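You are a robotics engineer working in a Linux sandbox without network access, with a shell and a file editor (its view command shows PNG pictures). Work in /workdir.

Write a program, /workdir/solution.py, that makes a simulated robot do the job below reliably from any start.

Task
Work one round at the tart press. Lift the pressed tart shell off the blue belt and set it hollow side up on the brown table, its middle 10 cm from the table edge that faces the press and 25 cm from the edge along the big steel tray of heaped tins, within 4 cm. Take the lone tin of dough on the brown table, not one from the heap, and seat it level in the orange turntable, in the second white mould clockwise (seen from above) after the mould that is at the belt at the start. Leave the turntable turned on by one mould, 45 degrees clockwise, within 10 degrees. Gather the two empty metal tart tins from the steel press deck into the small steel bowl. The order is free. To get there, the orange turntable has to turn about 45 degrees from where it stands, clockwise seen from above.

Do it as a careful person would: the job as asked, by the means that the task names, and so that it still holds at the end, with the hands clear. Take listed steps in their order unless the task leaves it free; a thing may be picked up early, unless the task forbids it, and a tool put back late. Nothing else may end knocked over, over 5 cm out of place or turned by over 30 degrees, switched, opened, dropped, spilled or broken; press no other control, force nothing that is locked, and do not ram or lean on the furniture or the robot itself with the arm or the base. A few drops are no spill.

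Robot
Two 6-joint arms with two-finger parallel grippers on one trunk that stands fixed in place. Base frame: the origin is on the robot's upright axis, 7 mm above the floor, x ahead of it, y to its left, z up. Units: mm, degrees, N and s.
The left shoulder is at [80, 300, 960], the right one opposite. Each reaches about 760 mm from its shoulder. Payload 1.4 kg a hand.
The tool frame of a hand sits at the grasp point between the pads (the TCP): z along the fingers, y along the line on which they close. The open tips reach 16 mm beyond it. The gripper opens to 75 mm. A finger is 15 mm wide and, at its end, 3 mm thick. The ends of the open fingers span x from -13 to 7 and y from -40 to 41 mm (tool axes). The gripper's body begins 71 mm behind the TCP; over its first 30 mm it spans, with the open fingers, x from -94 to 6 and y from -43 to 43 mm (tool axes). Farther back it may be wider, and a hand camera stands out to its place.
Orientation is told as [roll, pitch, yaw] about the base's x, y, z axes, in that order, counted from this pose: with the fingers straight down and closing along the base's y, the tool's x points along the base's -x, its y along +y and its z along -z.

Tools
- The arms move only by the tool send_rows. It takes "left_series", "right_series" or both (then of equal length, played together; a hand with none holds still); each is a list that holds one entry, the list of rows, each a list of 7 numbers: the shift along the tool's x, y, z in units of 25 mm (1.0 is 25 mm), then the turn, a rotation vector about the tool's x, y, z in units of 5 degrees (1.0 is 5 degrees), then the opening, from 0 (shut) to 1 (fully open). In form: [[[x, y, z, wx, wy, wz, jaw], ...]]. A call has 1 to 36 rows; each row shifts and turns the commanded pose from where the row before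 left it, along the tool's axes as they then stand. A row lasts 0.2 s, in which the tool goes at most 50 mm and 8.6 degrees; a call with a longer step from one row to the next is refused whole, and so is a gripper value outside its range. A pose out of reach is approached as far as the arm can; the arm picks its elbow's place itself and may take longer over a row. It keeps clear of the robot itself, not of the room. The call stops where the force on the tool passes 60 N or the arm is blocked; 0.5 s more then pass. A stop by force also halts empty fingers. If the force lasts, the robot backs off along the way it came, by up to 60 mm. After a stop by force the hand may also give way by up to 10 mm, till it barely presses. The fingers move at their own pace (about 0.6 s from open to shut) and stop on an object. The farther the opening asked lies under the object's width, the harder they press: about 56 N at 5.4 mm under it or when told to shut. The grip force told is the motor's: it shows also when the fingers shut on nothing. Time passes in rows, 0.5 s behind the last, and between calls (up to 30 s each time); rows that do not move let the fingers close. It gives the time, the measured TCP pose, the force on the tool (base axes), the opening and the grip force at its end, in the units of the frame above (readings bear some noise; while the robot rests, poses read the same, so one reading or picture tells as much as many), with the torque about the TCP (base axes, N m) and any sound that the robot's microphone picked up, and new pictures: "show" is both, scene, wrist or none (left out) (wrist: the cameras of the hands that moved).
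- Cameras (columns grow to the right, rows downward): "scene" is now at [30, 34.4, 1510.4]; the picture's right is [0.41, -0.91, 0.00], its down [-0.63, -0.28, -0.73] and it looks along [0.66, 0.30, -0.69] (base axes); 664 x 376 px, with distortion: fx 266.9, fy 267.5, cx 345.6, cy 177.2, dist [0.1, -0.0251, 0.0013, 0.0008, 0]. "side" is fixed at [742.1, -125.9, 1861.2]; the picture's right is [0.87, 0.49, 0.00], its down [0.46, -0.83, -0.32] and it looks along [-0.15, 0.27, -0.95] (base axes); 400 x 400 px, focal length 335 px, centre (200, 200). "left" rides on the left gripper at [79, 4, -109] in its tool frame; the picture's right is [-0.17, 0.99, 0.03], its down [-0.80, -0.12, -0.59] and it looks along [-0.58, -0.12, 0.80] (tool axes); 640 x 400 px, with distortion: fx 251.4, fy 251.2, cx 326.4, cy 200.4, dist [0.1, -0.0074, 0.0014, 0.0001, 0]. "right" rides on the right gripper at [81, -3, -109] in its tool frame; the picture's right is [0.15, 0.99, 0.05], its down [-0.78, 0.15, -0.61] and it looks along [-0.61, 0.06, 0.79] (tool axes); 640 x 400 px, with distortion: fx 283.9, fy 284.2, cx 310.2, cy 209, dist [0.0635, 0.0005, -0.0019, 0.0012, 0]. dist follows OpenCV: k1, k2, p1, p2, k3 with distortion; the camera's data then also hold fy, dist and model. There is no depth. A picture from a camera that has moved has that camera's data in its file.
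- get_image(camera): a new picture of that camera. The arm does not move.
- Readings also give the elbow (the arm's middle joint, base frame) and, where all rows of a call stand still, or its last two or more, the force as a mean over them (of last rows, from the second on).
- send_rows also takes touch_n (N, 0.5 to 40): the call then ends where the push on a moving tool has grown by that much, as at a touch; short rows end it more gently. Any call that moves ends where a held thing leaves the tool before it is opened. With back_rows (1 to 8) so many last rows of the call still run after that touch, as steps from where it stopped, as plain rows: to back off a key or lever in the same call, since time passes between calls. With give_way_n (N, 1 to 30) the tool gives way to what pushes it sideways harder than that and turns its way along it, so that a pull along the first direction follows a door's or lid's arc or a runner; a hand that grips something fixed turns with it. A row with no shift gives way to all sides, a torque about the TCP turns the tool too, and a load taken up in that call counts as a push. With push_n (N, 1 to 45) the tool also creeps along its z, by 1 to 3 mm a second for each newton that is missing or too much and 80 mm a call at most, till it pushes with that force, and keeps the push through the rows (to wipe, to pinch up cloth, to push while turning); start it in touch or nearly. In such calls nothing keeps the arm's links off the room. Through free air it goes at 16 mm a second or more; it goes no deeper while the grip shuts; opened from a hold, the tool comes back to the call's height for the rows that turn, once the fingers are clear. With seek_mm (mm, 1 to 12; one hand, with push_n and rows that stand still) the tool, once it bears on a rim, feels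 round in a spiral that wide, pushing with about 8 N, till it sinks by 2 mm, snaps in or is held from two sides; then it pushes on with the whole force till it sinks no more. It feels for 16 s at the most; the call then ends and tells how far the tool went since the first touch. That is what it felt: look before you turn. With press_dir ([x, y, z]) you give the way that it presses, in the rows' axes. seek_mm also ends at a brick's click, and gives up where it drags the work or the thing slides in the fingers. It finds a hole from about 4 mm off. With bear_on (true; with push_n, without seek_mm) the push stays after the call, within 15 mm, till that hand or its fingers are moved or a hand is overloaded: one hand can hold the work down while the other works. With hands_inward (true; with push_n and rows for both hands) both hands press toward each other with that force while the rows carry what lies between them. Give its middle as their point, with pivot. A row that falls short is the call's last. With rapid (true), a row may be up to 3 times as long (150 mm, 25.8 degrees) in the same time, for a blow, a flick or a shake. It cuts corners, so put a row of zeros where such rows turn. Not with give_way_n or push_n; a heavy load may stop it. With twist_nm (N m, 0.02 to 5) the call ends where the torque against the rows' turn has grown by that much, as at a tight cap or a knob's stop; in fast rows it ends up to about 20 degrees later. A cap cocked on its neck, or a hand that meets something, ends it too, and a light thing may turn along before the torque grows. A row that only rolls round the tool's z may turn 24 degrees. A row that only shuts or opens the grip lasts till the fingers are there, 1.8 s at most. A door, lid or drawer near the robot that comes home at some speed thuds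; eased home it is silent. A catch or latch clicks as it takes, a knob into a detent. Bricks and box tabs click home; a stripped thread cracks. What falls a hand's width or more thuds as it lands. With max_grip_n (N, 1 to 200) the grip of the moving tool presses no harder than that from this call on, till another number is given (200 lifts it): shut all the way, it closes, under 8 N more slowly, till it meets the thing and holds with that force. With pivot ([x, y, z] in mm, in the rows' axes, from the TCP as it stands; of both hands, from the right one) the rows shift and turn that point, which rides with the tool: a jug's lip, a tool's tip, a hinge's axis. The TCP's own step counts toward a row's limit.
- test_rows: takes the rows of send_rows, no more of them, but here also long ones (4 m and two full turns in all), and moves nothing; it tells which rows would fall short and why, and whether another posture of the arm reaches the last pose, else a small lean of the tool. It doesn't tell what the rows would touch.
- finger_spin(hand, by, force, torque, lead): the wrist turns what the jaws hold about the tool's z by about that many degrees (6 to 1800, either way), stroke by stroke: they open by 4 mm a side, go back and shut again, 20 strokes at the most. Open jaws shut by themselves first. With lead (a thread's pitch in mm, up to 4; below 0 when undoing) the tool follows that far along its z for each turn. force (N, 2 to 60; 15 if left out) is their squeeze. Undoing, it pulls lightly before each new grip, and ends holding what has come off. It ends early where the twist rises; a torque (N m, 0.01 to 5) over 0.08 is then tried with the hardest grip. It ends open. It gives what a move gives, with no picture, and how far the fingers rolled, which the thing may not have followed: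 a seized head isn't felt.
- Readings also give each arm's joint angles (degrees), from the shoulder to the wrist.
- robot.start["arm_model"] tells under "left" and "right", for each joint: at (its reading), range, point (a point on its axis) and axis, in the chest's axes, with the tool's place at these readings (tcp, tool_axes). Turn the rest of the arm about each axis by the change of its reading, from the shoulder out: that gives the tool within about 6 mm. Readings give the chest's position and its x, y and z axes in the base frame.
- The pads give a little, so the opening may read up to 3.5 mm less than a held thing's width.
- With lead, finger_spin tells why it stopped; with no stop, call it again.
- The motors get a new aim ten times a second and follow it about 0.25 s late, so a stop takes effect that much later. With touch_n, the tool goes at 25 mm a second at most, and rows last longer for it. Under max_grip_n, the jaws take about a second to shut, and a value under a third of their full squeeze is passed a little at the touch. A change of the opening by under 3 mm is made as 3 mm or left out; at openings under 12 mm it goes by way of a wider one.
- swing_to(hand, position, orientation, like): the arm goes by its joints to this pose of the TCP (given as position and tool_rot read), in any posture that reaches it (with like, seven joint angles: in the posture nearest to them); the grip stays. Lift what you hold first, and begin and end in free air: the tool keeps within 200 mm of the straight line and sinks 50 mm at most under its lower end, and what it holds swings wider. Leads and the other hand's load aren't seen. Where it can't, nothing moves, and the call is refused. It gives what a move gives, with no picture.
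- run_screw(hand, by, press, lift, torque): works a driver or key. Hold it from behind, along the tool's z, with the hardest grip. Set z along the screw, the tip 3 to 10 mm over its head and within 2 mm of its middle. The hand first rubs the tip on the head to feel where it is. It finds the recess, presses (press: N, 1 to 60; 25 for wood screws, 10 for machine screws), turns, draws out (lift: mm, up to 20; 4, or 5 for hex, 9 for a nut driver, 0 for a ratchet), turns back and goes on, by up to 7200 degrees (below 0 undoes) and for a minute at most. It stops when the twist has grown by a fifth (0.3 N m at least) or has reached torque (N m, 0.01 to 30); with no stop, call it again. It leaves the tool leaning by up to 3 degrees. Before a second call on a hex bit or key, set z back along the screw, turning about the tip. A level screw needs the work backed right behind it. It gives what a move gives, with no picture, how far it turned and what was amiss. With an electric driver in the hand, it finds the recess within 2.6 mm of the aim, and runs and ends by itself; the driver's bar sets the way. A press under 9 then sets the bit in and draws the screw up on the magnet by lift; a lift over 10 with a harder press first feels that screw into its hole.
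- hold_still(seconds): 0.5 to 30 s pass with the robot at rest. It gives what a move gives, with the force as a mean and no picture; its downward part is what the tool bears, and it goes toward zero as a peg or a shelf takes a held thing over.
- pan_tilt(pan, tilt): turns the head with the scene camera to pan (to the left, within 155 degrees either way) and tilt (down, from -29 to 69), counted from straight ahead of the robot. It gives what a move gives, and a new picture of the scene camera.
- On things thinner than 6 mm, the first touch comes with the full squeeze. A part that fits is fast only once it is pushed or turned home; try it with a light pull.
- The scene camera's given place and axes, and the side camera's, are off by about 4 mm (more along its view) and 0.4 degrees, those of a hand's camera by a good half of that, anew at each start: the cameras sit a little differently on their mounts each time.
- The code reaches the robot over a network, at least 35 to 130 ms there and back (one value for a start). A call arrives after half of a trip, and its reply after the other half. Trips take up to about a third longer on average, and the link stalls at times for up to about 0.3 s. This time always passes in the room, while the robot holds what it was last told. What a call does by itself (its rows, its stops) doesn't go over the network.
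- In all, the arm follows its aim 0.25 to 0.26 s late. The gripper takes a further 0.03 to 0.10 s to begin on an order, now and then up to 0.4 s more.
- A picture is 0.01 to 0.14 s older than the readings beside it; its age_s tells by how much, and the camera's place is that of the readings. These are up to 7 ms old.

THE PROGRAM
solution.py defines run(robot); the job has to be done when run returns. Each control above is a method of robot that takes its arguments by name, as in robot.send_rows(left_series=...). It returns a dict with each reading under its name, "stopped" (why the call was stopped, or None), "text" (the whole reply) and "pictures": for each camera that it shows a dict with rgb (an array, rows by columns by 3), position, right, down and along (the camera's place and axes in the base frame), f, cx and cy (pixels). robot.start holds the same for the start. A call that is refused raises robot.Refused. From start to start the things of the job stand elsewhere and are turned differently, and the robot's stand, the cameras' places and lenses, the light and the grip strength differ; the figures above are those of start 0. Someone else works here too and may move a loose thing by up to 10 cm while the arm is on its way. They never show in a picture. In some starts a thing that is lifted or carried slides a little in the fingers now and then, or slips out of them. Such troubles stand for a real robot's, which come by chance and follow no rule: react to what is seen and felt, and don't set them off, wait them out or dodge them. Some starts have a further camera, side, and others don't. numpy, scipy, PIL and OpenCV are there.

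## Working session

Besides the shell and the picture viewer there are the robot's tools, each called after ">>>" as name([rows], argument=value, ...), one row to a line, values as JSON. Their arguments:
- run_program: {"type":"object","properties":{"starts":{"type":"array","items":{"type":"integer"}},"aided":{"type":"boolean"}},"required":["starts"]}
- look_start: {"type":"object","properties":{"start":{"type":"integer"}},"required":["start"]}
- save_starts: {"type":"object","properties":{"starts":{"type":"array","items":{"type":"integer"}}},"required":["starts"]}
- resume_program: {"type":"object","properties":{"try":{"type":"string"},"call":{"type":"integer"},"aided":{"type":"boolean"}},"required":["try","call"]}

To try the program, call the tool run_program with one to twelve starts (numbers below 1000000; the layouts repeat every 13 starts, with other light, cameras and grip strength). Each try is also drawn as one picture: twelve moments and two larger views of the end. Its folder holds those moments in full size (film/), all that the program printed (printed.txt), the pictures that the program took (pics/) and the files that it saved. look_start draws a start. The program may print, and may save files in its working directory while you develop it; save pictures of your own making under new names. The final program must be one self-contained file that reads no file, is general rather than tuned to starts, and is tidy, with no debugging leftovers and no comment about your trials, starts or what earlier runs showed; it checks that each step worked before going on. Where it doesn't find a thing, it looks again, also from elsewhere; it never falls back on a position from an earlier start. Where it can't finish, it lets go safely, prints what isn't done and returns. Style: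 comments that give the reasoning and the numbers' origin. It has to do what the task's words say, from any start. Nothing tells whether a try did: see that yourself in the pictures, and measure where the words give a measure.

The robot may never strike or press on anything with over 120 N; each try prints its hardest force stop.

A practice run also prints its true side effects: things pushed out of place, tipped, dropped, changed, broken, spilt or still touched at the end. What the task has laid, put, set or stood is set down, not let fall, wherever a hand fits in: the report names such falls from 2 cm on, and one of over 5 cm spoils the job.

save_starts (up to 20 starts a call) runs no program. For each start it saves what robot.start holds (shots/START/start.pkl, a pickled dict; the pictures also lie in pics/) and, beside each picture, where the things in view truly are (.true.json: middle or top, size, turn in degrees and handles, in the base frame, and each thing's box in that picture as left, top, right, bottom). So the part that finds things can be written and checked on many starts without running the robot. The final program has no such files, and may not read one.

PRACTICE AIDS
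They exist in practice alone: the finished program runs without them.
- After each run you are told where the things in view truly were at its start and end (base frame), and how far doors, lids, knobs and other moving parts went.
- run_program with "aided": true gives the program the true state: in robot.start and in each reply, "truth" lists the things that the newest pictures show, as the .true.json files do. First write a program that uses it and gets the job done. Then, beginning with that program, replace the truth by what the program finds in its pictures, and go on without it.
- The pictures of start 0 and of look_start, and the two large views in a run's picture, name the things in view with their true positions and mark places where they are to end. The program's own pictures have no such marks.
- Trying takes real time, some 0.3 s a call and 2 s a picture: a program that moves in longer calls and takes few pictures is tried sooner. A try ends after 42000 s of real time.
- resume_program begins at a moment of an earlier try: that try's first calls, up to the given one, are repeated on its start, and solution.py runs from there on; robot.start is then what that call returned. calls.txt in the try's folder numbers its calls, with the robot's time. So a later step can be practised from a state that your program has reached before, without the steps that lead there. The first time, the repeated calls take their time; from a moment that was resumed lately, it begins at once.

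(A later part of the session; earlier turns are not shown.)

```bash
cd /workdir && cat src/p5_hand.py
```

```text
# ---------------------------------------------------------------- handling things

@dataclass(frozen=True)
class Grip:
    """A way to take a dish."""
    point: tuple      # where in the tool frame the rim's plane is gripped
    before: float     # how far before the dish's middle that is
    rolls: tuple
    pitch: float      # the best one; far things force a flatter one
    slope: float      # of the last 26 mm of the approach
    opening: float
    force: float
    widths: tuple     # the readings between which the dish is held
    let_go: float     # the opening that frees it


# Tins and shell are nearly as wide as the jaws, so the empty ones are pinched by the near wall.
# That is 3 to 4 mm thick and slopes by 47 degrees; with jaws over 20 mm the lower finger would
# meet the ground first. The shell gets less than the 7 N that dent food. The tin of dough is
# taken across its rim, so that no finger touches the dough; it centres itself on a flat approach.
GRIPS = {
    TIN: Grip((-1, 0, 8), 31.5, (90, -90), 52, 52, 17, 15, (1.5, 8), 14),
    SHELL: Grip((-1, 0, 8), 32.0, (90, -90), 49, 49, 19, 4, (2, 9), 16),
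    DOUGH: Grip((-2, 0, 9), 0.0, (0,), 65, 35, OPEN, 10, (60, 73), OPEN),
}


def cheapest(tools, costs, complaint):
    if not np.isfinite(costs.min()):
        raise Trouble(complaint)
    return tools[costs.argmin()]


class Hand:
    """Finds, takes and sets down the things of a room with one arm."""

    def __init__(self, arm, room):
        self.arm, self.room = arm, room
        self.load = None      # the name of the thing in the fingers
        self.origin = None    # the spot it was taken from
        self.hold = None      # its rim's pose in the tool frame

    # Getting about

    def outline(self, opening):
        points = self.arm.outline(opening)
        return np.r_[points, out_of(self.hold, self.origin.kind.outline)] if self.load else points

    def clearance(self, tools, margin, opening=None):
        if opening is None:
            opening = max(self.arm.width, self.arm.opening)
        return self.room.headroom(out_of(tools, self.outline(opening)), margin).min(-1)

    def travel(self, goal):
        """Go up, across and down; no higher than needed, so that nothing can fall far."""
        arm, start = self.arm, self.arm.tool
        for rise in range(0, 200, 10):
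            height = max(start[2, 3], goal[2, 3]) + rise
            up, over = (shifted(end, (height - end[2, 3]) * Z) for end in (start, goal))
            way = np.r_[straight(start, up, 4), straight(up, over, 24), straight(over, goal, 4)]
            postures = np.clip(arm.calibration.joints(way), Chain.LOW, Chain.HIGH)
            # The margins cover the centimetre by which the moving arm trails or cuts corners.
            if self.clearance(arm.calibration.tool(postures[3:28]), margin=12).min() > 17:
                return arm.follow(postures, 150.0 if self.load else 200.0)
        raise Trouble("there is no clear way for the hand")

    # Looking

    def look(self, reach=14.0):
        """A hand picture; each known rim that it shows well improves the calibration."""
        arm, picture = self.arm, self.arm.look()
        if self.load:
            self.check_hold(picture)
            picture.hide(out_of(arm.tool @ self.hold, 1.1 * self.origin.kind.outline))
        for spot in [*self.room.pins, *self.room.things.values()]:
            sight = picture.eye - spot.centre
            if (np.isfinite(spot.doubt) and length(sight) < 250 + 5 * spot.kind.radius and unit(sight)[2] > 0.4
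                    and picture.shows(spot.centre + spot.kind.outline).mean() > 0.85):
                for seen in picture.find(spot.kind, spot.centre, reach)[:1]:
                    arm.calibration.add(arm.joints, picture.eye, seen.centre, spot)
        if arm.calibration.sightings:
            arm.calibration.fit()
        picture.place = arm.tool @ arm.mount
        return picture

    def view(self, point, distance, rolls=(0, 45, 90), pitches=range(30, 81, 10), reach=14.0):
        """Look at a point from that distance, as steeply as the arm allows."""
        swing, pitch, roll, aside = choices((-25, 0, 25), pitches, rolls, (-0.4, 0, 0.4))
        axes = aim(self.arm.azimuth(point) + swing, pitch, roll)
        # This line of sight passes midway between the fingertips and the picture's upper edge.
        rays = np.einsum("nij,nj->ni", axes, unit(aside[:, None] * Y + Z - 0.27 * X))
        tools = pose(point - distance * rays - axes @ self.arm.mount[:3, 3], axes)
        if not self.load:
            self.arm.opening = OPEN
        costs = (angle_between(rays, -Z) / 8 + np.abs(swing) / 25 + 3 * np.abs(aside) + self.arm.strain(tools) / 3
                 + np.where(self.clearance(tools, margin=15) > 22, 0, np.inf))
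        self.travel(cheapest(tools, costs, "the hand cannot get a view"))
        return self.look(reach)

    def spot(self, name, picture, near, reach):
        """Enter a thing in the map if the picture shows it, and not as one of the other things."""
        kind = self.room.things[name].kind
        others = [spot for other, spot in self.room.things.items() if other != name and np.isfinite(spot.doubt)]
        for one in self.room.search(picture, kind, near, reach):
            if all(length(picture.at_height(one.centre, spot.centre[2]) - spot.centre) > spot.kind.radius
                   for spot in others):
                self.room.note(name, kind, one.centre, doubt=6.0)
                return one
        return None

    def find(self, name):
        """Look for a thing: where it was last, then around there, then all over with the head."""
        last = self.room.things[name].centre
        with suppress(Trouble):
            picture = self.view(last, 240)
            seen = self.spot(name, picture, last, 15) or self.spot(name, picture, last, 130)
            if seen:
                return seen
        if self.spot(name, overview(self.arm), out_of(self.room.frame, WORK_MIDDLE), 400):
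            last = self.room.things[name].centre
        for point in [last, *(last + circle(110, 4))]:
            with suppress(Trouble):
                seen = self.spot(name, self.view(point, 320), point, 150)
                if seen:
                    return seen
        raise Lost(f"the {name} is nowhere to be seen")

    def confirm(self, name, picture):
        """Where a thing is by a close picture; it may have been moved meanwhile."""
        seen = self.spot(name, picture, self.room.things[name].centre, 15)
        if not seen:
            raise Trouble(f"the {name} is not where it was")
        return seen.centre

    def check_hold(self, picture=None):
        """Feel that the load is still there, and see how it sits now."""
        kind, arm = self.origin.kind, self.arm
        thinnest, thickest = GRIPS[kind].widths
        if not thinnest < arm.width < thickest:
            raise Trouble(f"the {self.part_with()} is not between the fingers")
        if picture:
            rim = arm.tool @ self.hold
            for seen in picture.find(kind, rim[:3, 3], 18, SURE, rim[:3, 2], lean=10.0)[:1]:
                picture.weigh(kind, seen, rim[:3, 3], doubt=4.0)
                self.hold = np.linalg.inv(arm.tool) @ seen.frame

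    def part_with(self):
        """The load has left the fingers, and is to be sought below them."""
        name, self.load = self.load, None
        self.room.note(name, self.origin.kind, (self.arm.tool @ self.hold)[:3, 3], doubt=np.inf)
        return name

    # Taking

    def choose_grip(self, spot):
        grip = GRIPS[spot.kind]
        swing, pitch, roll = choices(range(-90, 91, 10), np.arange(grip.pitch + 8, 24, -2), grip.rolls)
        axes = aim(self.arm.azimuth(spot.centre) + swing, pitch, roll)
        tools = pose(spot.centre - grip.before * unit(level(axes[..., 2])) - axes @ grip.point, axes)
        points = self.outline(grip.opening)
        # The finger ends may brush the ground; parts farther back are to keep off everything.
        grace = np.clip(12 - 0.3 * (TIP[2] - points[:, 2]), 0, None)
        room_left = (self.room.headroom(out_of(tools, points), 6, ignore=spot) + grace).min(-1)
        costs = (np.abs(swing) / 20 + np.abs(pitch - grip.pitch) / 5 + (roll < 0) + self.arm.strain(tools)
                 + np.where(room_left > 3, np.maximum(12 - room_left, 0) / 2, np.inf))
        return cheapest(tools, costs, f"the hand cannot get at the {spot.kind.name}")

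    def take(self, name):
        arm, spot = self.arm, self.room.things[name]
        grip = GRIPS[spot.kind]
        tool = self.choose_grip(spot)
        hold = np.linalg.inv(tool) @ pose(spot.centre)
        offset = shifted(tool, -spot.centre)
        back = -26 * aim(bearing(tool[:3, 2]), grip.slope)[:, 2]

        arm.opening = grip.opening
        self.travel(shifted(tool, back + 35 * Z))
        tool = shifted(offset, self.confirm(name, self.look()))
        arm.slide(shifted(tool, back))
        arm.settle(shifted(tool, back))
        tool = shifted(offset, self.confirm(name, self.look()))
        arm.slide(tool, 35.0)
        arm.settle(tool, tries=2)
        arm.set_jaws(0, grip.force)

        self.load, self.origin, self.hold = name, self.room.things.pop(name), hold
        self.check_hold()
        self.lift_off(tool)
        self.look()

    def lift_off(self, tool):
        """Raise the load; its rim may lie under the turntable's edge or a bar, so draw it clear first."""
        shifts = np.concatenate([np.zeros((1, 3)), *(circle(way, 12) for way in (10, 20, 30))])
        rims = self.origin.centre + shifts[:, None] + circle(self.origin.kind.radius, 20)
        shift = shifts[(self.room.headroom(rims, margin=7) < -5).sum(1).argmin()]
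        if shift.any():
            self.arm.slide(shifted(tool, shift + 9 * Z), 40.0)
        self.arm.slide(shifted(tool, shift + 28 * Z))

    # Setting down

    def choose_release(self, target, leeway=0.0, tilts=(0,)):
        """The pose that brings the load lowest over a target, within a leeway of it.

        A tilt lowers the load's far side, and stands the fingers more upright.
        """
        arm, hold = self.arm, self.hold
        upright = facing(hold[:3, 2]).T
        upright = turn(Z, -bearing(upright[:, 2])) @ upright
        shifts = np.unique(np.r_[np.zeros((1, 3)), circle(leeway / 2, 6), circle(leeway, 12)], axis=0)
        swing, tilt, which = choices(range(-45, 46, 15), tilts, range(len(shifts)))
        shifts = shifts[which.astype(int)] @ turn(Z, arm.azimuth(target)).T
        axes = turn(Z, arm.azimuth(target) + swing) @ turn(Y, tilt) @ upright
        tools = pose(target + shifts - axes @ hold[:3, 3], axes)
        rise = 2 - self.clearance(tools, margin=4, opening=GRIPS[self.origin.kind].let_go)
        tools = shifted(tools, rise[:, None] * Z)
        costs = rise / 2 + np.abs(tilt) / 10 + np.abs(swing) / 20 + length(shifts) / 10 + arm.strain(tools)
        return cheapest(tools, costs, f"the place for the {self.load} is out of reach")

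    def above(self, release):
        """A pose over a release, clear of the rims around it."""
        return shifted(release, (18 - self.clearance(release, margin=25)) * Z)

    def set_down(self, release):
        arm = self.arm
        arm.slide(self.above(release))
        arm.settle(self.above(release), tolerance=2.5, tries=2)
        arm.slide(release, 40.0)
        arm.settle(release, tolerance=2.5, tries=2)
        self.check_hold()
        self.part_with()
        arm.set_jaws(GRIPS[self.origin.kind].let_go)
        self.withdraw()

    def withdraw(self):
        """Draw the fingers back along themselves, from under any rim, then lift them clear."""
        tool = self.arm.tool
        tool = shifted(tool, 5 * Z - 24 * tool[:3, 2])
        self.arm.slide(tool, 40.0)
        self.arm.slide(shifted(tool, np.clip(25 - self.clearance(tool, margin=40), 10, 90) * Z), 90.0)

    def recover(self):
        """After trouble, get the hand free, with its load if it still holds that."""
        with suppress(Trouble):
            if self.load:
                self.check_hold()
        with suppress(Trouble):
            if not self.load and self.arm.opening < self.arm.width:
                self.arm.set_jaws(min(self.arm.width + 12, OPEN))
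            self.withdraw()
        self.arm.anchor()

    def put_back(self):
        """Set a load that cannot be delivered down where it came from."""
        for _ in range(3):
            if not self.load:
                return
            try:
                release = self.choose_release(self.origin.centre, leeway=30, tilts=range(-20, 11, 5))
                self.travel(self.above(release))
                self.set_down(release)
            except Trouble:
                self.recover()

    def fingertips_at(self, point, pitch):
        axes = aim(self.arm.azimuth(point), pitch)
        return pose(point - axes @ TIP, axes)
```

```bash
cd /workdir && cat src/p6_round.py src/dev.py
```

```text
# ---------------------------------------------------------------- the round

WORK_MIDDLE = (330, -170, 0)    # of turntable, belt and the near part of the table, in the press's frame
TINS = ("first empty tin", "second empty tin")


def tuck(arm, azimuth):
    """Fold the arm, with the hand well over anything on a bench, and turn it to an azimuth."""
    folded = arm.chain.inverse(pose(arm.chain.base + 250 * X + 70 * Z, aim(0, 80)))
    raised = arm.calibration.joints(shifted(arm.tool, max(arm.chain.base[2] + 40 - arm.tool[2, 3], 0) * Z))
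    arm.follow([raised, np.r_[raised[0], folded[1:]], np.r_[azimuth, folded[1:]]], 240.0)


@contextmanager
def arm_aside(arm):
    """The arm hides the press from the head, so it waits at the robot's side meanwhile."""
    azimuth = arm.joints[0]
    tuck(arm, 135.0)
    yield
    tuck(arm, azimuth)


def overview(arm):
    with arm_aside(arm):
        return Picture(arm.robot.get_image(camera="scene")["pictures"]["scene"])


def survey(robot, arm):
    """Map the work place and the things in it with the head camera."""
    def picture_at(pan, tilt):
        return Picture(robot.pan_tilt(pan=float(pan), tilt=float(tilt))["pictures"]["scene"])

    with arm_aside(arm):
        arm.anchor()
        for pan in robot.start["head pan, tilt"][0] + np.array([0, 15, -15, 45, -45, -90]):
            with suppress(Trouble):
                picture = picture_at(pan, 48)
                room = Room(picture)
                break
        else:
            raise Trouble("press, belt and table are not to be seen")

    for names, kind, place, middle in ((TINS, TIN, DECK, (180, -140, 0)),
                                       (["tart shell"], SHELL, BELT, (370, 15, 0)),
                                       (["tin of dough"], DOUGH, TABLE, (500, -260, 0)),
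                                       (["bowl"], BOWL, TABLE, (500, -260, 0))):
        middle = out_of(room.frame, middle)
        seen = [one for one in room.search(picture, kind, middle, 260) if room.within(place, one.centre)
                and room.within(BELT, one.centre) == (place is BELT)]
        for name in names:
            if seen:
                room.note(name, kind, seen.pop(0).centre, doubt=3.0)
            else:    # the hand's camera will search the open part of that surface
                room.note(name, kind, middle, doubt=np.inf)
    return room


class Round:
    """The steps of the job, each with the check that tells whether it is done."""

    def __init__(self, arm, room):
        self.arm, self.room, self.hand = arm, room, Hand(arm, room)
        self.pushed = False    # whether the turntable may have moved since it was last seen

    def calibrate(self):
        """Look at the ejector pins from the kinds of posture that the work needs."""
        front = self.room.axis + 110 * unit(level(self.arm.chain.base - self.room.axis)) + MOULD_FLOOR * Z
        for roll, pitch in ((0, 75), (85, 70), (85, 45), (0, 50), (-60, 60)):
            # The hand may be 40 mm off at first; the pins are 103 mm apart.
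            self.hand.view(front, 230, [roll], [pitch], reach=45.0 if len(self.arm.calibration.sightings) < 6 else 25.0)
        if len(self.arm.calibration.sightings) < 6:
            raise Trouble("the hand's camera does not make out the moulds")

    # The tin of dough

    def dough_is_seated(self):
        tin = self.hand.find("tin of dough")
        # The recess leaves the tin 2 mm of play; one that sits on the recess's wall is farther off.
        return length(level(tin.centre - self.room.moulds[0])) < 5 and angle_between(tin.normal, Z) < 9

    def seat_dough(self):
        hand, mould = self.hand, self.room.moulds[0]
        if not hand.load:
            off = level(self.room.things["tin of dough"].centre - mould)
            if length(off) < 22:    # its foot is in the recess already
                return self.nudge_dough(off)
            hand.take("tin of dough")
        hand.travel(hand.above(hand.choose_release(mould, tilts=range(-8, 9, 4))))
        hand.look()
        hand.set_down(hand.choose_release(mould, tilts=range(-8, 9, 4)))

    def nudge_dough(self, off):
        """Push the rim that lies on the mould's top inward, till the tin sinks into its seat."""
        hand, arm = self.hand, self.arm
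        outside, inside = (hand.fingertips_at(self.room.moulds[0] + way * unit(off) + 3 * Z, 80)
                           for way in (DOUGH.radius + length(off) + 20, DOUGH.radius + 3))
        arm.opening = 0
        hand.travel(shifted(outside, 25 * Z))
        arm.slide(outside, 40.0)
        arm.settle(outside)
        arm.slide(inside, 25.0)
        hand.withdraw()

    # The turntable

    def table_is_turned(self):
        """The moulds look alike, so the tin tells roughly how far it has gone, and the pins exactly."""
        room = self.room
        if self.pushed:
            tin = self.hand.find("tin of dough")
            room.set_turn(wrap(room.first_bearing - bearing(tin.centre - room.axis)), doubt=np.inf)
            picture = self.arm.look()
            ahead = [wrap(bearing(pin.centre - room.axis) - bearing(seen.centre - room.axis))
                     for pin in room.pins for seen in picture.find(PIN, pin.centre, 25)[:1]]
            room.set_turn(room.turned + np.median(ahead or 0), doubt=3.0)
            self.pushed = False
        return abs(room.turned - 45) < 4

    def turn_table(self):
        """Push a mould on by its side, with the shut fingers in the notch beside it."""
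        room, hand, arm = self.room, self.hand, self.arm
        missing = 45 - room.turned
        # At 165 mm from the axis the fingers have 5 degrees of play in the
        # notch, and under the push they give by 2.5 more than the readings show.
        stroke = np.clip(missing, -50, 50) + 7.5 * np.sign(missing)
        toward_arm = bearing(arm.chain.base - room.axis) + stroke / 2
        notch = toward_arm + wrap(room.first_bearing - room.turned + 22.5 - toward_arm, 45)

        def at(gone, height=PLATE_TOP + 13):
            return hand.fingertips_at(room.axis + turn(Z, notch - gone) @ (165 * X) + height * Z, 60)

        arm.opening = 0
        hand.travel(at(0, MOULD_TOP + 22))
        arm.settle(at(0, MOULD_TOP + 22))
        arm.slide(at(0), 40.0)
        arm.settle(at(0), tolerance=2.5, tries=2)

        self.pushed = True
        room.set_turn(45.0, doubt=np.inf)
        room.note("tin of dough", DOUGH, room.moulds[0], doubt=np.inf)
        # The soft arm trails by centimetres, so each step is led by the lag of the one before.
        for gone in [*np.linspace(0, stroke, int(abs(stroke) / 8) + 2)[1:], stroke, stroke]:
            lag = arm.command - arm.joints
            if length(np.array(arm.reply[arm.side + "_wrist_force"])) > 40:
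                raise Trouble("the turntable does not give way")
            arm.follow([arm.calibration.joints(at(gone)) + lag], 40.0)
        eased = stroke - 7.5 * np.sign(missing)
        arm.slide(at(eased), 40.0)
        arm.slide(at(eased, MOULD_TOP + 30))

    # The shell

    def shell_is_placed(self):
        shell = self.hand.find("tart shell")
        return length(shell.centre - self.room.shell_goal) < 28 and angle_between(shell.normal, Z) < 12

    def place_shell(self):
        hand = self.hand
        if not hand.load:
            hand.take("tart shell")
        release = partial(hand.choose_release, self.room.shell_goal, leeway=20, tilts=range(-20, 7, 2))
        hand.travel(hand.above(release()))
        hand.look()
        hand.set_down(release())

    # The empty tins

    def tin_is_gathered(self, name):
        room, hand = self.room, self.hand
        if name not in room.things:
            return True
        last = room.things[name]
        if np.isfinite(last.doubt) or length(level(last.centre - room.things["bowl"].centre)) > BOWL.radius:
            hand.find(name)
            return False
        # It left the fingers over the bowl, but may have jumped out.
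        bowl = hand.find("bowl").centre
        picture = self.arm.look()
        if hand.spot(name, picture, bowl, 160):
            return False
        del room.things[name]
        room.tins_in_bowl += 1
        return True

    def gather_tin(self, name):
        hand = self.hand
        if not hand.load:
            if not np.isfinite(self.room.things["bowl"].doubt):
                hand.find("bowl")
            hand.take(name)
        else:
            hand.find("bowl")
        release = partial(hand.choose_release, leeway=10, tilts=range(-18, 31, 3))
        hand.travel(hand.above(release(self.room.things["bowl"].centre)))
        hand.set_down(release(hand.confirm("bowl", hand.look())))

    # All of it

    def accomplish(self, is_done, act):
        """Act until a look shows the step done."""
        for tries_left in range(7, -1, -1):
            try:
                if not self.hand.load and is_done():
                    return True
                if tries_left:
                    act()
            except Trouble as trouble:
                print(f"Trouble: {trouble}.")
                self.hand.recover()
                if isinstance(trouble, Lost):
                    break
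        self.hand.put_back()
        return False

    def work(self):
        """Do the steps, and give those that are not done."""
        # The tin of dough goes first: it stands where the shell is to go, and it marks its mould.
        steps = {
            "seat the tin of dough in its mould": (self.dough_is_seated, self.seat_dough),
            "turn the turntable on by one mould": (self.table_is_turned, self.turn_table),
            "set the tart shell on the table": (self.shell_is_placed, self.place_shell),
            **{f"put the {name} into the bowl": (partial(self.tin_is_gathered, name), partial(self.gather_tin, name))
               for name in TINS},
        }
        self.calibrate()
        for step in steps.values():
            self.accomplish(*step)
        # A second pass looks whether all still holds, and mends what does not.
        return [task for task, step in steps.items() if not self.accomplish(*step)]


def run(robot):
    arm = Arm(robot, "left")    # the press stands on that side
    try:
        undone = Round(arm, survey(robot, arm)).work()
    except Trouble as trouble:
        undone = [f"the whole round, since {trouble}"]
    with suppress(Trouble):
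        tuck(arm, arm.joints[0])
    print("Not done: " + "; ".join(undone) + "." if undone else "The round is done.")

# ======================= DEV HARNESS (not part of the final program)
import pickle as _pickle, traceback as _tb, builtins as _b
np.set_printoptions(precision=1, suppress=True, linewidth=200)
_LOG=[]; _TXT=[]
def D(*a):
    _TXT.append(f"[{len(_LOG)-1}] "+" ".join(f"{x:.2f}" if isinstance(x,(float,np.floating)) else str(x) for x in a))
class _Proxy:
    def __init__(s,r): s._r=r; s.start=r.start; s.Refused=r.Refused; _LOG.append(dict(r.start,tag='start'))
    def __getattr__(s,n):
        f=getattr(s._r,n)
        def g(**k):
            tag='/'.join(fr.name for fr in _tb.extract_stack()[:-1] if fr.name not in('run','_run','<module>','_run_code','_run_module_as_main','send','follow','<lambda>','w'))
            try: r=f(**k)
            except Exception as e: D('REFUSED',n,e); _LOG.append(dict(tag='refused')); raise
            _LOG.append(dict(r,tag=tag[-40:],call=n,args=k))
            extra=[l for l in r.get('text','').split('\n') if l and not l.startswith(('left_','right_','chest','head','time','left joints','right joints'))]
            if extra and n!='get_image': D('   TEXT',tag[-40:],extra)
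            return r
        return g
_run=run
def run(robot):
    try: _run(_Proxy(robot))
    finally:
        for r in _LOG:
            if 'pictures' in r: r['pictures']={c:dict(p,rgb=None,png=cv2.imencode('.png',np.asarray(p['rgb'])[:,:,::-1])[1]) for c,p in r['pictures'].items()}
        _pickle.dump(_LOG,open('log.pkl','wb')); open('dbg.txt','w').write('\n'.join(_TXT)+'\n')
def print(*a): D('PRINT',*a); _b.print(*a)
_H={}
_TN={'empty tin':'browned tart tin','tin of dough':'tin of dough','bowl':'small steel bowl','tart shell':'tart shell'}
def _tru(kind,near):
    for r in _LOG[::-1]:
        if r.get('pictures'): break
    c=[t for t in r.get('truth',[]) if t['name']==_TN.get(kind.name)]
    if not c: return ''
    t=min(c,key=lambda t:length(np.array(t['centre'])-near)); return f"true-est {np.array(t['centre'])+(kind.height/2-.6)*Z-near} tilt {t.get('tilt')}"
def _hook(cls,name,after):
    o=getattr(cls,name)
    def w(s,*a,**k):
        n=len(_LOG); _H['n']=len(s.arm.calibration.sightings) if name=='look' else _H.get('n'); r=o(s,*a,**k); after(s,r,len(_LOG)-n,*a,**k); return r
    setattr(cls,name,w)
def _rp(s,p): return into(s.room.frame,p)
def _desc(s,t): q=s.arm.calibration.joints(t); return f"at {_rp(s,t[:3,3])} pitch {90-angle_between(t[:3,2],-Z):.0f} swing {wrap(bearing(t[:3,2])-s.arm.azimuth(t[:3,3])):.0f} roll {q[5]:.0f} elbow {q[2]:.0f}"
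def _look(s,r,n,*a,**k):
    c=s.arm.calibration; sp=list(c.landmarks)
    D(' look',' '.join(f"{sp[k].kind.name.split()[-1]}{(c.tool(q)@v)[:3]-sp[k].centre}".replace(' ','_').replace('__','_').replace('[_','[') for q,v,k,w in c.sightings[_H['n']:]))
    if s.load: D('  hold',s.hold[:3,3],100*s.hold[:3,2],'w',s.arm.width,_tru(s.origin.kind,(s.arm.tool@s.hold)[:3,3]))
_hook(Hand,'look',_look)
_hook(Hand,'spot',lambda s,r,n,name,pic,near,reach:D(' spot',name,reach,*((_rp(s,r.centre),'s',r.score,'lean',round(angle_between(r.normal,Z)),'el',round(90-angle_between(pic.eye-r.centre,Z)),_tru(s.room.things[name].kind,r.centre)) if r else ('NONE',_tru(s.room.things[name].kind,near)))))
_hook(Hand,'choose_grip',lambda s,r,n,sp:D('grip',sp.kind.name,_desc(s,r)))
_hook(Hand,'choose_release',lambda s,r,n,t,**k:D('release',_desc(s,r),'rim',(r@s.hold)[:3,3]-t,'tilt',round(angle_between((r@s.hold)[:3,2],Z))))
_hook(Arm,'settle',lambda s,r,n,t,*a,**k:D('  settle',n,out_of(s.tool,TIP)-out_of(t,TIP),'F',np.array(s.reply['left_wrist_force'])))
_hook(Arm,'set_jaws',lambda s,r,n,*a,**k:D('  jaws',a,s.width,s.reply['left_grasp_force']))
_hook(Round,'table_is_turned',lambda s,r,n:D('turned',s.room.turned))
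_hook(Round,'calibrate',lambda s,r,n:D('cal',s.arm.calibration.errors[[0,1,2,3,4,5,12,13,14,15]],'mount',s.arm.mount[:3,3]-s.arm.given_mount[:3,3],'axis',s.room.axis,{k:(_rp(s,v.centre)[:2].round().tolist(),v.doubt) for k,v in s.room.things.items()}))
```

```bash
cd /workdir && ls runs && cut -c1-230 runs/007_start0/dbg.txt
```

```text
002_start0
003_start0
003_start1
003_start2
003_start5
003_start7
003_start8
004_start0
005_start0
006_start0
006_start3
007_start0
007_start5
[6]  look pin[-1.1_0.1_1.2] pin[0.5_-0.1_0.8] pin[0.8_1.5_-1.5] pin[-0.3_-0.3_-0.5] tin[8.6_-4.8_-11.1]
[8]  look pin[0.2_-1.6_-2._] pin[-0.1_-2.5_-0.9]
[10]  look pin[0.2_-0.4_-0.1] pin[3.2_-2.7_-2.9]
[12]  look pin[-1.1_-0.1_0.6] pin[7.1_-0.5_-2.7] pin[2.9_3.7_-1.1] pin[-0.4_-0.__0.2] tin[2.6_-0.7_-1.7]
[14]  look pin[0.4_0._0.7] pin[-0.3_0.9_-0.8]
[14] cal [ 0.1 -0.1  0.2  2.1  1.1  4.9  1.5  8.3 -1.5 -2.9] mount [-0.2  1.4  2.1] axis [522.5 536.1 793.2] {'first empty tin': ([145.0, -186.0], 3.0), 'second empty tin': ([216.0, -93.0], 3.0), 'tart shell': ([378.0, -14.0], 3.0
[17]  look dough[-0.3_1.5_2.7]
[17]  spot tin of dough 15 [ 418.7 -215.9   13.5] s 0.94 lean 1 el 68 true-est [ 0.4 -7.1  0.2] tilt 0
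[17] grip tin of dough at [ 412.3 -219.2   18.7] pitch 51 swing 0 roll -5 elbow 45
[19]  look dough[0.3_1.3_-0._]
[19]  spot tin of dough 15 [ 417.5 -215.1   13.3] s 0.94 lean 1 el 29 true-est [ 0.6 -8.5  0.5] tilt 0
[24]   settle 4 [ 1.2 -0.8  0.1] F [-4.1  1.2 -1.5]
[25]  look 
[25]  spot tin of dough 15 [ 418.9 -216.7   13.1] s 0.92 lean 1 el 19 true-est [ 0.8 -6.4  0.6] tilt 0
[26]   settle 0 [0.9 1.  0.7] F [-8.8  2.6  0.4]
[27]   jaws (0, 10) 68.90 12.50
[29]  look 
[29]   hold [-3.  -1.2 13.1] [-63.    0.5 -77.7] w 68.90 true-est [-3.6 -4.   0.9] tilt 1
[29] release at [   2.1 -144.2   89.1] pitch 51 swing -0 roll -4 elbow 116 rim [ 0.   0.  10.8] tilt 0
[31]  look pin[-3.2_-0.6_1.4] pin[-0.2_-0.3_0.9] tin[3.1_0.3_-1._]
[31]   hold [-1.7 -0.4 10.4] [-64.9   1.5 -76.1] w 68.90 true-est [-0.4 -5.6 -1.2] tilt 1
[31] release at [   3.8 -142.1   89.3] pitch 50 swing -0 roll -3 elbow 116 rim [ 0.   0.  12.5] tilt 0
[32]   settle 0 [ 0.2 -0.8 -1.6] F [4.  1.4 0.7]
[33]   settle 0 [-1.   0.7 -1.5] F [-2.1 -1.   1.1]
[34]   jaws (75.0,) 74.90 0.00
[38]  look tin[5.3_-7.9_-13.4]
[38]  spot tin of dough 15 [   9.  -136.7   68.9] s 0.88 lean 1 el 71 true-est [ 0.6 -3.4  1.8] tilt 0
[38] turned 0.00
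[41]   settle 2 [ 1.1 -0.2 -0.4] F [ 2.1  1.2 -1. ]
[42]   settle 0 [1.1 1.9 0.2] F [ 0.3 -0.1  2. ]
[55]  look tin[3.2_-5._-8._]
[55]  spot tin of dough 15 [-94.8 -96.3  70. ] s 0.90 lean 5 el 72 true-est [ 0.5 -4.4  0.7] tilt 0
[56] turned 46.85
[58]  look shell[-1._0._-1.]
[58]  spot tart shell 15 [376.4 -14.5  71.9] s 0.93 lean 2 el 48 true-est [ 1.9 -6.   0. ] tilt 3
[58] grip tart shell at [348.4 -39.7  77.8] pitch 45 swing -0 roll 82 elbow 43
[60]  look shell[0.8_2.9_-0.2]
[60]  spot tart shell 15 [374.5 -12.   72.2] s 0.93 lean 2 el 44 true-est [ 1.3 -9.  -0.2] tilt 3
[61]   settle 0 [0.3 0.2 1.7] F [ 3.5 -0.3  3.2]
[62]  look shell[0.4_-0.4_-0.8]
[62]  spot tart shell 15 [374.5 -12.1  72. ] s 0.85 lean 2 el 35 true-est [ 1.4 -9.   0. ] tilt 3
[65]   settle 2 [ 0.9 -0.4  2.1] F [ 0.1 -0.3  2.1]
[66]   jaws (0, 4) 4.10 20.20
[68]  look 
[68]   hold [-2.  22.7 29.5] [ -6.3  64.8 -75.9] w 4.10 true-est [ 2.3 -8.  -0.8] tilt 4
[68] release at [ 434.6 -206.6   23. ] pitch 49 swing 0 roll 76 elbow 51 rim [ 0. -0.  2.] tilt 0
[70]  look 
[70]   hold [-1.2 22.5 27.7] [ -6.3  64.9 -75.8] w 4.10 true-est [ 1.4 -6.8 -0.8] tilt 1
[70] release at [ 436.2 -206.6   21.8] pitch 49 swing 0 roll 76 elbow 50 rim [0. 0. 2.] tilt 0
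[73]   settle 2 [-1.6 -0.1 -5.1] F [ 5.8 -2.1 -0.5]
[74]   settle 0 [-0.2  2.4  0.2] F [-1.9  0.2  1.5]
[75]   jaws (16,) 16.10 0.00
[79]  look 
[79]  spot tart shell 15 [ 470.4 -191.7   14.1] s 0.97 lean 1 el 55 true-est [-0.3 -3.1 -0.1] tilt 0
[81]  look tin[1.7_-1.8_-8.8] tin[1.1_0.7_-2.1]
[81]  spot first empty tin 15 [ 145.  -185.6   12.2] s 0.84 lean 1 el 72 true-est [ 1.1 -4.9  0.3] tilt 0
[81] grip empty tin at [ 120.  -212.1   18.8] pitch 52 swing -0 roll 78 elbow 130
[83]  look tin[6.4_-3.5_-8.6]
[83]  spot first empty tin 15 [ 144.1 -185.    11.7] s 0.80 lean 6 el 47 true-est [ 1.3 -5.9  0.7] tilt 0
[86]   settle 2 [-1.3  0.2 -0.7] F [ 2.6 -0.1 -1.5]
[87]  look 
[87]  spot first empty tin 15 [ 144.3 -185.6   11.2] s 0.75 lean 4 el 39 true-est [ 1.6 -5.4  1.2] tilt 0
[90]   settle 2 [-5.8  0.5  0.3] F [-16.9  -1.   17.3]
[91]   jaws (0, 15) 4.50 16.90
[93]  look 
[93]   hold [-1.  24.8 27.4] [ -0.   61.6 -78.8] w 4.20 true-est [-2.2 -3.5 -1.2] tilt 10
[93] release at [ 471.1 -360.2   64.5] pitch 64 swing -16 roll 97 elbow 31 rim [ 4.1 -2.9 -9.7] tilt 12
[95]  look 
[95]   hold [-1.  24.8 27.4] [ -0.   61.6 -78.8] w 3.70 true-est [ 0.  11.6 -3.7] tilt 22
[95]  spot bowl 15 NONE true-est [-0.2 -6.  -0. ] tilt 0
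[95] PRINT Trouble: the bowl is not where it was.
[99]  look 
[99]   hold [-1.  24.8 27.4] [ -0.   61.6 -78.8] w 3.70 true-est [-1.9  0.8 -2.8] tilt 20
[99]  spot bowl 15 [ 503.4 -364.5   60.3] s 0.76 lean 1 el 55 true-est [-1.7 -3.4  0.2] tilt 0
[99] release at [ 474.1 -360.7   64.5] pitch 64 swing -16 roll 97 elbow 28 rim [ 4.1 -2.9 -9.7] tilt 12
[101]  look 
[101]   hold [-1.  24.8 27.4] [ -0.   61.6 -78.8] w 3.30 true-est [-1.1 13.2 -3.7] tilt 23
[101]  spot bowl 15 NONE true-est [-1.7 -3.4 -0. ] tilt 0
[101] PRINT Trouble: the bowl is not where it was.
[105]  look 
[105]   hold [-1.  24.8 27.4] [ -0.   61.6 -78.8] w 3.30 true-est [-1.6  1.3 -2.5] tilt 20
[105]  spot bowl 15 [ 503.  -365.3   60.2] s 0.75 lean 0 el 56 true-est [-0.9 -3.2  0.3] tilt 0
[105] release at [ 473.7 -361.4   64.5] pitch 64 swing -16 roll 97 elbow 29 rim [ 4.1 -2.9 -9.7] tilt 12
[107]  look 
[107]   hold [-1.  24.8 27.4] [ -0.   61.6 -78.8] w 2.30 true-est [-0.7 11.3 -4.6] tilt 23
[107]  spot bowl 15 NONE true-est [-0.9 -3.2 -0. ] tilt 0
[107] PRINT Trouble: the bowl is not where it was.
[111]  look 
[111]   hold [-1.  24.8 27.4] [ -0.   61.6 -78.8] w 2.40 true-est [-0.4  0.8 -3.3] tilt 20
[111]  spot bowl 15 [ 503.  -365.2   60.3] s 0.76 lean 1 el 55 true-est [-1.  -3.3  0.2] tilt 0
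[111] release at [ 473.7 -361.3   64.5] pitch 64 swing -16 roll 97 elbow 29 rim [ 4.1 -2.9 -9.7] tilt 12
[113]  look 
[113]   hold [-1.  24.8 27.4] [ -0.   61.6 -78.8] w 2.40 true-est [-0.8 11.6 -5.9] tilt 23
[113]  spot bowl 15 [ 511.7 -371.5   62.3] s 0.53 lean 0 el 50 true-est [-2.2  7.5 -1.8] tilt 0
[113] release at [ 481.8 -367.3   68.7] pitch 61 swing -16 roll 97 elbow 32 rim [ 4.  -3.  -5.5] tilt 9
[116]   settle 2 [ 1.7 -1.9  1.3] F [ 6.8 -5.1  0.5]
[118]   settle 1 [ 0.8 -0.3 -0.5] F [ 2.6 -0.9 -0.5]
[119]   jaws (14,) 14.40 0.10
[123]  look bowl[2.__7.7_-0.6]
[123]  spot bowl 15 [ 507.2 -364.8   60.2] s 0.90 lean 1 el 57 true-est [-1.  -3.4  0.3] tilt 0
[124]  spot first empty tin 160 NONE true-est [ -1.   -3.4 -43.7] tilt 0
[126]  look tin[2.1_-2.4_-7.3]
[126]  spot second empty tin 15 [217.2 -92.8  12.2] s 0.86 lean 5 el 72 true-est [-0.1 -4.   0.2] tilt 0
[126] grip empty tin at [ 192.6 -119.6   18.8] pitch 52 swing -0 roll 80 elbow 99
[128]  look tin[2.9_-0.4_-5.3]
[128]  spot second empty tin 15 [215.2 -92.   12.1] s 0.81 lean 5 el 48 true-est [ 0.7 -6.   0.4] tilt 0
[129]   settle 0 [ 1.4  0.5 -0.9] F [ 0.  -0.5  1.8]
[130]  look 
[130]  spot second empty tin 15 NONE true-est [ 0.7 -6.  -0. ] tilt 0
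[130] PRINT Trouble: the second empty tin is not where it was.
[131]   jaws (29.7,) 29.70 0.00
[135]  look tin[1.3_-6.4_-7.7]
[135]  spot second empty tin 15 [216.8 -93.4  12.2] s 0.85 lean 6 el 71 true-est [ 0.7 -3.9  0.2] tilt 0
[135] grip empty tin at [ 192.1 -120.3   18.8] pitch 52 swing -0 roll 80 elbow 99
[137]  look tin[5.5_-3.3_-8.3]
[137]  spot second empty tin 15 [216.1 -93.4  11.9] s 0.87 lean 4 el 48 true-est [ 1.1 -4.4  0.6] tilt 0
[139]   settle 1 [-0.6 -0.6 -1.5] F [ 0.2  0.  -2.1]
[140]  look 
[140]  spot second empty tin 15 NONE true-est [ 1.1 -4.4 -0. ] tilt 0
[140] PRINT Trouble: the second empty tin is not where it was.
[141]   jaws (30.1,) 30.10 0.00
[145]  look tin[2.2_-4.4_-7.2]
[145]  spot second empty tin 15 [218.3 -94.3  12.3] s 0.86 lean 4 el 71 true-est [ 0.3 -2.1  0.2] tilt 0
[145] grip empty tin at [ 193.6 -121.1   18.8] pitch 52 swing -0 roll 80 elbow 99
[147]  look tin[3.5_0.9_-6.2]
[147]  spot second empty tin 15 [215.  -92.5  12.1] s 0.80 lean 5 el 48 true-est [ 1.2 -5.8  0.4] tilt 0
[148]   settle 0 [ 0.6  0.4 -0.5] F [ 0.4 -1.   1.9]
[149]  look 
[149]  spot second empty tin 15 NONE true-est [ 1.2 -5.8 -0. ] tilt 0
[149] PRINT Trouble: the second empty tin is not where it was.
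[150]   jaws (30.0,) 30.00 0.10
[154]  look tin[1.7_-5.9_-8.1]
[154]  spot second empty tin 15 [217.9 -94.8  12.2] s 0.88 lean 5 el 71 true-est [ 0.9 -2.2  0.2] tilt 0
[154] grip empty tin at [ 193.1 -121.5   18.8] pitch 52 swing -0 roll 80 elbow 99
[156]  look tin[3.6_1.2_-5.1]
[156]  spot second empty tin 15 [215.2 -92.4  12.1] s 0.81 lean 5 el 48 true-est [ 1.  -5.7  0.3] tilt 0
[157]   settle 0 [-0.4  1.2 -0.8] F [-1.1 -0.6  1.8]
[158]  look 
[158]  spot second empty tin 15 NONE true-est [ 1.  -5.7 -0. ] tilt 0
[158] PRINT Trouble: the second empty tin is not where it was.
[159]   jaws (29.9,) 29.90 0.00
[163]  look tin[1.4_-3.7_-7.2]
[163]  spot second empty tin 15 [217.9 -94.8  12.2] s 0.89 lean 5 el 71 true-est [ 0.9 -2.1  0.2] tilt 0
[163] grip empty tin at [ 193.2 -121.6   18.8] pitch 52 swing -0 roll 80 elbow 99
[165]  look tin[3.7_-0.3_-4.8]
[165]  spot second empty tin 15 [216.8 -93.3  12.1] s 0.81 lean 5 el 48 true-est [ 0.6 -4.   0.4] tilt 0
[166]   settle 0 [ 0.5  1.  -0.7] F [ 0.2 -0.9  2. ]
[167]  look 
[167]  spot second empty tin 15 NONE true-est [ 0.6 -4.  -0. ] tilt 0
[167] PRINT Trouble: the second empty tin is not where it was.
[168]   jaws (29.7,) 29.70 0.00
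[172]  look tin[1.9_-4.2_-7.1]
[172]  spot second empty tin 15 [218.9 -94.4  12.3] s 0.86 lean 5 el 71 true-est [-0.  -1.7  0.2] tilt 0
[172] grip empty tin at [ 194.1 -121.1   18.8] pitch 52 swing -0 roll 80 elbow 99
[174]  look tin[2.8_2.6_-4.8]
[174]  spot second empty tin 15 [215.  -91.5  12.1] s 0.81 lean 5 el 48 true-est [ 0.4 -6.5  0.3] tilt 0
[175]   settle 0 [-0.   1.  -0.5] F [ 0.  -0.2  2.6]
[176]  look 
[176]  spot second empty tin 15 NONE true-est [ 0.4 -6.5 -0. ] tilt 0
[176] PRINT Trouble: the second empty tin is not where it was.
[177]   jaws (30.0,) 30.00 0.00
[181]  look tin[1.1_-6.6_-7.5]
[181]  spot second empty tin 15 [218.3 -94.7  12.2] s 0.89 lean 6 el 70 true-est [ 0.6 -1.9  0.2] tilt 0
[181] grip empty tin at [ 193.6 -121.5   18.8] pitch 52 swing -0 roll 80 elbow 99
[183]  look tin[3.6_-0.4_-4.7]
[183]  spot second empty tin 15 [217.1 -93.4  12.2] s 0.82 lean 5 el 47 true-est [ 0.5 -3.7  0.3] tilt 0
[184]   settle 0 [ 0.   1.3 -0.2] F [0.4 0.2 2. ]
[185]  look 
[185]  spot second empty tin 15 NONE true-est [ 0.5 -3.7 -0. ] tilt 0
[185] PRINT Trouble: the second empty tin is not where it was.
[186]   jaws (30.0,) 30.00 0.20
[190]  look tin[1.2_-3.6_-7.5]
[190]  spot second empty tin 15 [218.1 -94.6  12.2] s 0.86 lean 5 el 71 true-est [ 0.7 -2.1  0.2] tilt 0
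[192]  look pin[-2.1_2.3_-2._] dough[0.1_1.4_-2.5]
[192]  spot tin of dough 15 [-96.4 -95.6  70.1] s 0.87 lean 5 el 72 true-est [ 1.1 -6.   0.6] tilt 0
[192] turned 46.85
[194]  look shell[-0.9_0.2_3.6]
[194]  spot tart shell 15 [ 471.6 -192.4   14.3] s 0.96 lean 1 el 55 true-est [-0.6 -1.8 -0.3] tilt 0
[196]  look tin[2.1_0.5_-6.5]
[196]  spot second empty tin 15 [217.1 -92.5  12.2] s 0.86 lean 6 el 72 true-est [-0.2 -4.3  0.2] tilt 0
[196] grip empty tin at [ 192.4 -119.4   18.8] pitch 52 swing -0 roll 80 elbow 99
[198]  look tin[1.9_0.9_-3.4]
[198]  spot second empty tin 15 [215.5 -91.4  12.3] s 0.81 lean 0 el 48 true-est [ 0.  -6.2  0.2] tilt 0
[199]   settle 0 [-0.2  0.4 -0.8] F [-0.1  0.3  1.4]
[200]  look 
[200]  spot second empty tin 15 NONE true-est [ 0.  -6.2 -0. ] tilt 0
[200] PRINT Trouble: the second empty tin is not where it was.
[201]   jaws (30.1,) 30.10 0.00
[205]  look tin[0.8_-5.9_-7.4]
[205]  spot second empty tin 15 [218.1 -94.3  12.3] s 0.88 lean 4 el 71 true-est [ 0.5 -2.3  0.2] tilt 0
[205] grip empty tin at [ 193.4 -121.1   18.8] pitch 52 swing -0 roll 80 elbow 99
[207]  look tin[2.6_0._-3.9]
[207]  spot second empty tin 15 [216.7 -93.1  12.2] s 0.81 lean 5 el 48 true-est [ 0.5 -4.1  0.3] tilt 0
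[208]   settle 0 [-0.4  1.3 -0.4] F [-3.3  0.8  3.1]
[209]  look 
[209]  spot second empty tin 15 NONE true-est [ 0.5 -4.1 -0. ] tilt 0
[209] PRINT Trouble: the second empty tin is not where it was.
[210]   jaws (29.6,) 29.60 0.10
[214]  look tin[1.3_-3.6_-7.2]
[214]  spot second empty tin 15 [218.  -94.3  12.3] s 0.87 lean 6 el 71 true-est [ 0.5 -2.4  0.2] tilt 0
[214] grip empty tin at [ 193.3 -121.    18.8] pitch 52 swing -0 roll 80 elbow 99
[216]  look tin[2.7_0.5_-3.9]
[216]  spot second empty tin 15 [216.2 -93.1  12. ] s 0.87 lean 4 el 48 true-est [ 0.8 -4.5  0.5] tilt 0
[217]   settle 0 [ 0.2 -1.3  0.3] F [ 0.5 -1.2  1.7]
[218]  look 
[218]  spot second empty tin 15 NONE true-est [ 0.8 -4.5 -0. ] tilt 0
[218] PRINT Trouble: the second empty tin is not where it was.
[219]   jaws (30.0,) 30.00 0.10
[223]  look tin[1.5_-3.9_-6.6]
[223]  spot second empty tin 15 [218.  -94.2  12.3] s 0.86 lean 5 el 71 true-est [ 0.4 -2.5  0.2] tilt 0
[223] grip empty tin at [ 193.3 -121.    18.8] pitch 52 swing -0 roll 80 elbow 99
[225]  look tin[2.7_-0.1_-3._]
[225]  spot second empty tin 15 [217.4 -93.   12.3] s 0.81 lean 4 el 48 true-est [-0.  -3.7  0.2] tilt 0
[227]   settle 1 [-1.  -0.1 -1.2] F [-1.1  0.8  0.3]
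[228]  look 
[228]  spot second empty tin 15 [216.7 -91.5  12.1] s 0.50 lean 3 el 39 true-est [-0.7 -5.2  0.4] tilt 0
[231]   settle 2 [-3.6 -1.2  3. ] F [-11.5  -0.5   9. ]
[232]   jaws (0, 15) 3.00 16.80
[235]  look 
[235]   hold [-1.  24.8 27.4] [ -0.   61.6 -78.8] w 2.90 true-est [ 0.8 -3.  -6. ] tilt 8
[235] release at [ 477.2 -360.9   66.8] pitch 61 swing -16 roll 97 elbow 35 rim [ 4.1 -2.9 -5.6] tilt 9
[237]  look 
[237]   hold [-1.  24.8 27.4] [ -0.   61.6 -78.8] w 2.90 true-est [-0.2  2.4 -3. ] tilt 16
[237]  spot bowl 15 [ 508.4 -367.9   60.7] s 0.53 lean 0 el 51 true-est [ 0.4 -0.4 -0.2] tilt 0
[237] release at [ 478.4 -363.8   68.7] pitch 61 swing -16 roll 97 elbow 34 rim [ 4.  -2.9 -3.9] tilt 9
[238]   settle 0 [1.3 1.  0.9] F [-4.9  5.2 -0.6]
[239]   settle 0 [1.5 1.5 0.2] F [-1.8  2.8  1.8]
[240]   jaws (14,) 13.80 0.00
[244]  look bowl[-1.6_5.3_-0.8]
[244]  spot bowl 15 [ 503.1 -365.4   60.1] s 0.89 lean 1 el 57 true-est [-0.9 -4.   0.3] tilt 0
[245]  spot second empty tin 160 NONE true-est [  0.1  -5.  -39.7] tilt 1
[246] PRINT The round is done.
```

```bash
cd /workdir && cat runs/007_start5/dbg.txt; cat mon.py replay.py t14.py; ls runs/007_start5 runs/007_start5/pics
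```

```text
[9] PRINT Not done: the whole round, since press, belt and table are not to be seen.
import pickle,sys,cv2,numpy as np
def load(run):
    L=pickle.load(open(f'{run}/log.pkl','rb'))
    for r in L:
        for p in r.get('pictures',{}).values():
            if p.get('png') is not None: p['rgb']=np.ascontiguousarray(cv2.imdecode(p['png'],1)[:,:,::-1])
    return L
def grid(ims,cols,scale=1):
    h=max(i.shape[0] for i in ims);w=max(i.shape[1] for i in ims)
    ims=[cv2.copyMakeBorder(i,0,h-i.shape[0],0,w-i.shape[1],0) for i in ims]
    while len(ims)%cols: ims.append(ims[0]*0)
    g=np.vstack([np.hstack(ims[i:i+cols]) for i in range(0,len(ims),cols)])
    return cv2.resize(g,None,fx=scale,fy=scale,interpolation=cv2.INTER_AREA if scale<1 else cv2.INTER_CUBIC)
if __name__=='__main__':
    L=load(sys.argv[1]); cols=int(sys.argv[2]); sc=float(sys.argv[3]); ims=[]
    items=sys.argv[4:] or [f'{i}:{c}' for i,r in enumerate(L) if i for c in r.get('pictures',{})]
    for it in items:
        i,c=(it+':').split(':')[:2]; r=L[int(i)]; c=c or list(r['pictures'])[0]
        c={'l':'left','r':'right','s':'scene','d':'side'}.get(c,c)
        im=r['pictures'][c]['rgb'][:,:,::-1].copy(); cv2.putText(im,f"{i} {r['tag']}",(5,20),0,0.7,(0,255,0),2); ims.append(im)
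    cv2.imwrite('tmp/a.png',grid(ims,cols,sc))
"""replay a logged run offline through the current sources (calls answered from the log)"""
import sys,numpy as np,mon
class End(BaseException): pass
class R:
    class Refused(Exception): pass
    def __init__(s,run,upto=None): s.L=mon.load(run); s.start=s.L[0]; s.i=0; s.upto=upto
    def __getattr__(s,n):
        def g(**k):
            s.i+=1
            if s.i>=len(s.L) or (s.upto and s.i>s.upto): raise End()
            r=s.L[s.i]
            if r['tag']=='refused': raise s.Refused('x')
            if r['call']!=n: print('DIVERGED at',s.i,n,r['call']); raise End()
            return {k:v for k,v in r.items() if k not in('tag','call','args')}
        return g
import replay,numpy as np,cv2,mon,pickle
exec(open('runs/005_start0/sol.py').read())
rr=replay.R('runs/005_start0'); keep={}
oi=Arm.__init__
def ini(s,*a): oi(s,*a); keep['A']=s
Arm.__init__=ini
try: _run(_Proxy(rr))
except BaseException as e: print(repr(e))
A=keep['A']; L=rr.L
th=L[0]['truth']; g=lambda n:[np.array(t.get('centre',t.get('top'))) for t in th if t['name']==n]
T=g('orange turntable')[0]; tb=g('brown table')[0]; room=pose([T[0],T[1],tb[2]],turn(Z,bearing(tb-T)+23.95))
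P={}
for i,r in enumerate(L):
    if i and r['call']=='get_image':
        d=r['pictures']['left']; q=A.chain.inverse(given_place(d)@np.linalg.inv(A.given_mount)); P[i]=np.linalg.inv(room)@A.calibration.tool(q)@A.mount
pickle.dump(P,open('tmp/p5.pkl','wb'))
ims=[]
for z in (20,57):
  for i in (14,123,132,145):
    d=L[i]['pictures']['left']; pic=Picture(d,P[i])
    u,v=np.meshgrid(np.arange(170,570,.55),np.arange(40,-130,-.55)); pts=np.stack([u,v,0*u+z],-1); px=pic.pixels(pts).astype(np.float32)
    im=cv2.remap(d['rgb'][:,:,::-1],px[...,0],px[...,1],cv2.INTER_CUBIC); im=np.clip(im*1.5,0,255).astype(np.uint8)
    for U in range(200,570,50): cv2.line(im,(int((U-170)/.55),0),(int((U-170)/.55),8),(0,255,0)); cv2.putText(im,str(U),(int((U-170)/.55)-12,20),0,.4,(0,255,0))
    for V in range(-120,40,20): cv2.line(im,(0,int((40-V)/.55)),(8,int((40-V)/.55)),(0,255,0)); cv2.putText(im,str(V),(10,int((40-V)/.55)+4),0,.4,(0,255,0))
    cv2.putText(im,f'{i} z{z} eye {P[i][:3,3].round()}',(300,300),0,.5,(0,255,255)); ims.append(im)
cv2.imwrite('tmp/a.png',mon.grid([ims[k] for k in (0,4,1,5,2,6,3,7)],2))
runs/007_start5:
calls.txt
dbg.txt
film
film.png
log.pkl
pics
printed.txt
solution.py

runs/007_start5/pics:
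000_left.json
000_left.png
000_right.json
000_right.png
000_scene.json
000_scene.png
000_side.json
000_side.png
004_scene.json
004_scene.png
005_scene.json
005_scene.png
006_scene.json
006_scene.png
007_scene.json
007_scene.png
008_scene.json
008_scene.png
009_scene.json
009_scene.png
```

```bash
cd /workdir && python3 mon.py runs/007_start5 3 0.8 0:s 4:s 5:s 6:s 7:s 8:s && cp tmp/a.png tmp/b.png && python3 mon.py runs/007_start0 3 0.9 87 93 95 99 113 123 128 130 235
```

```text
(no output)
```

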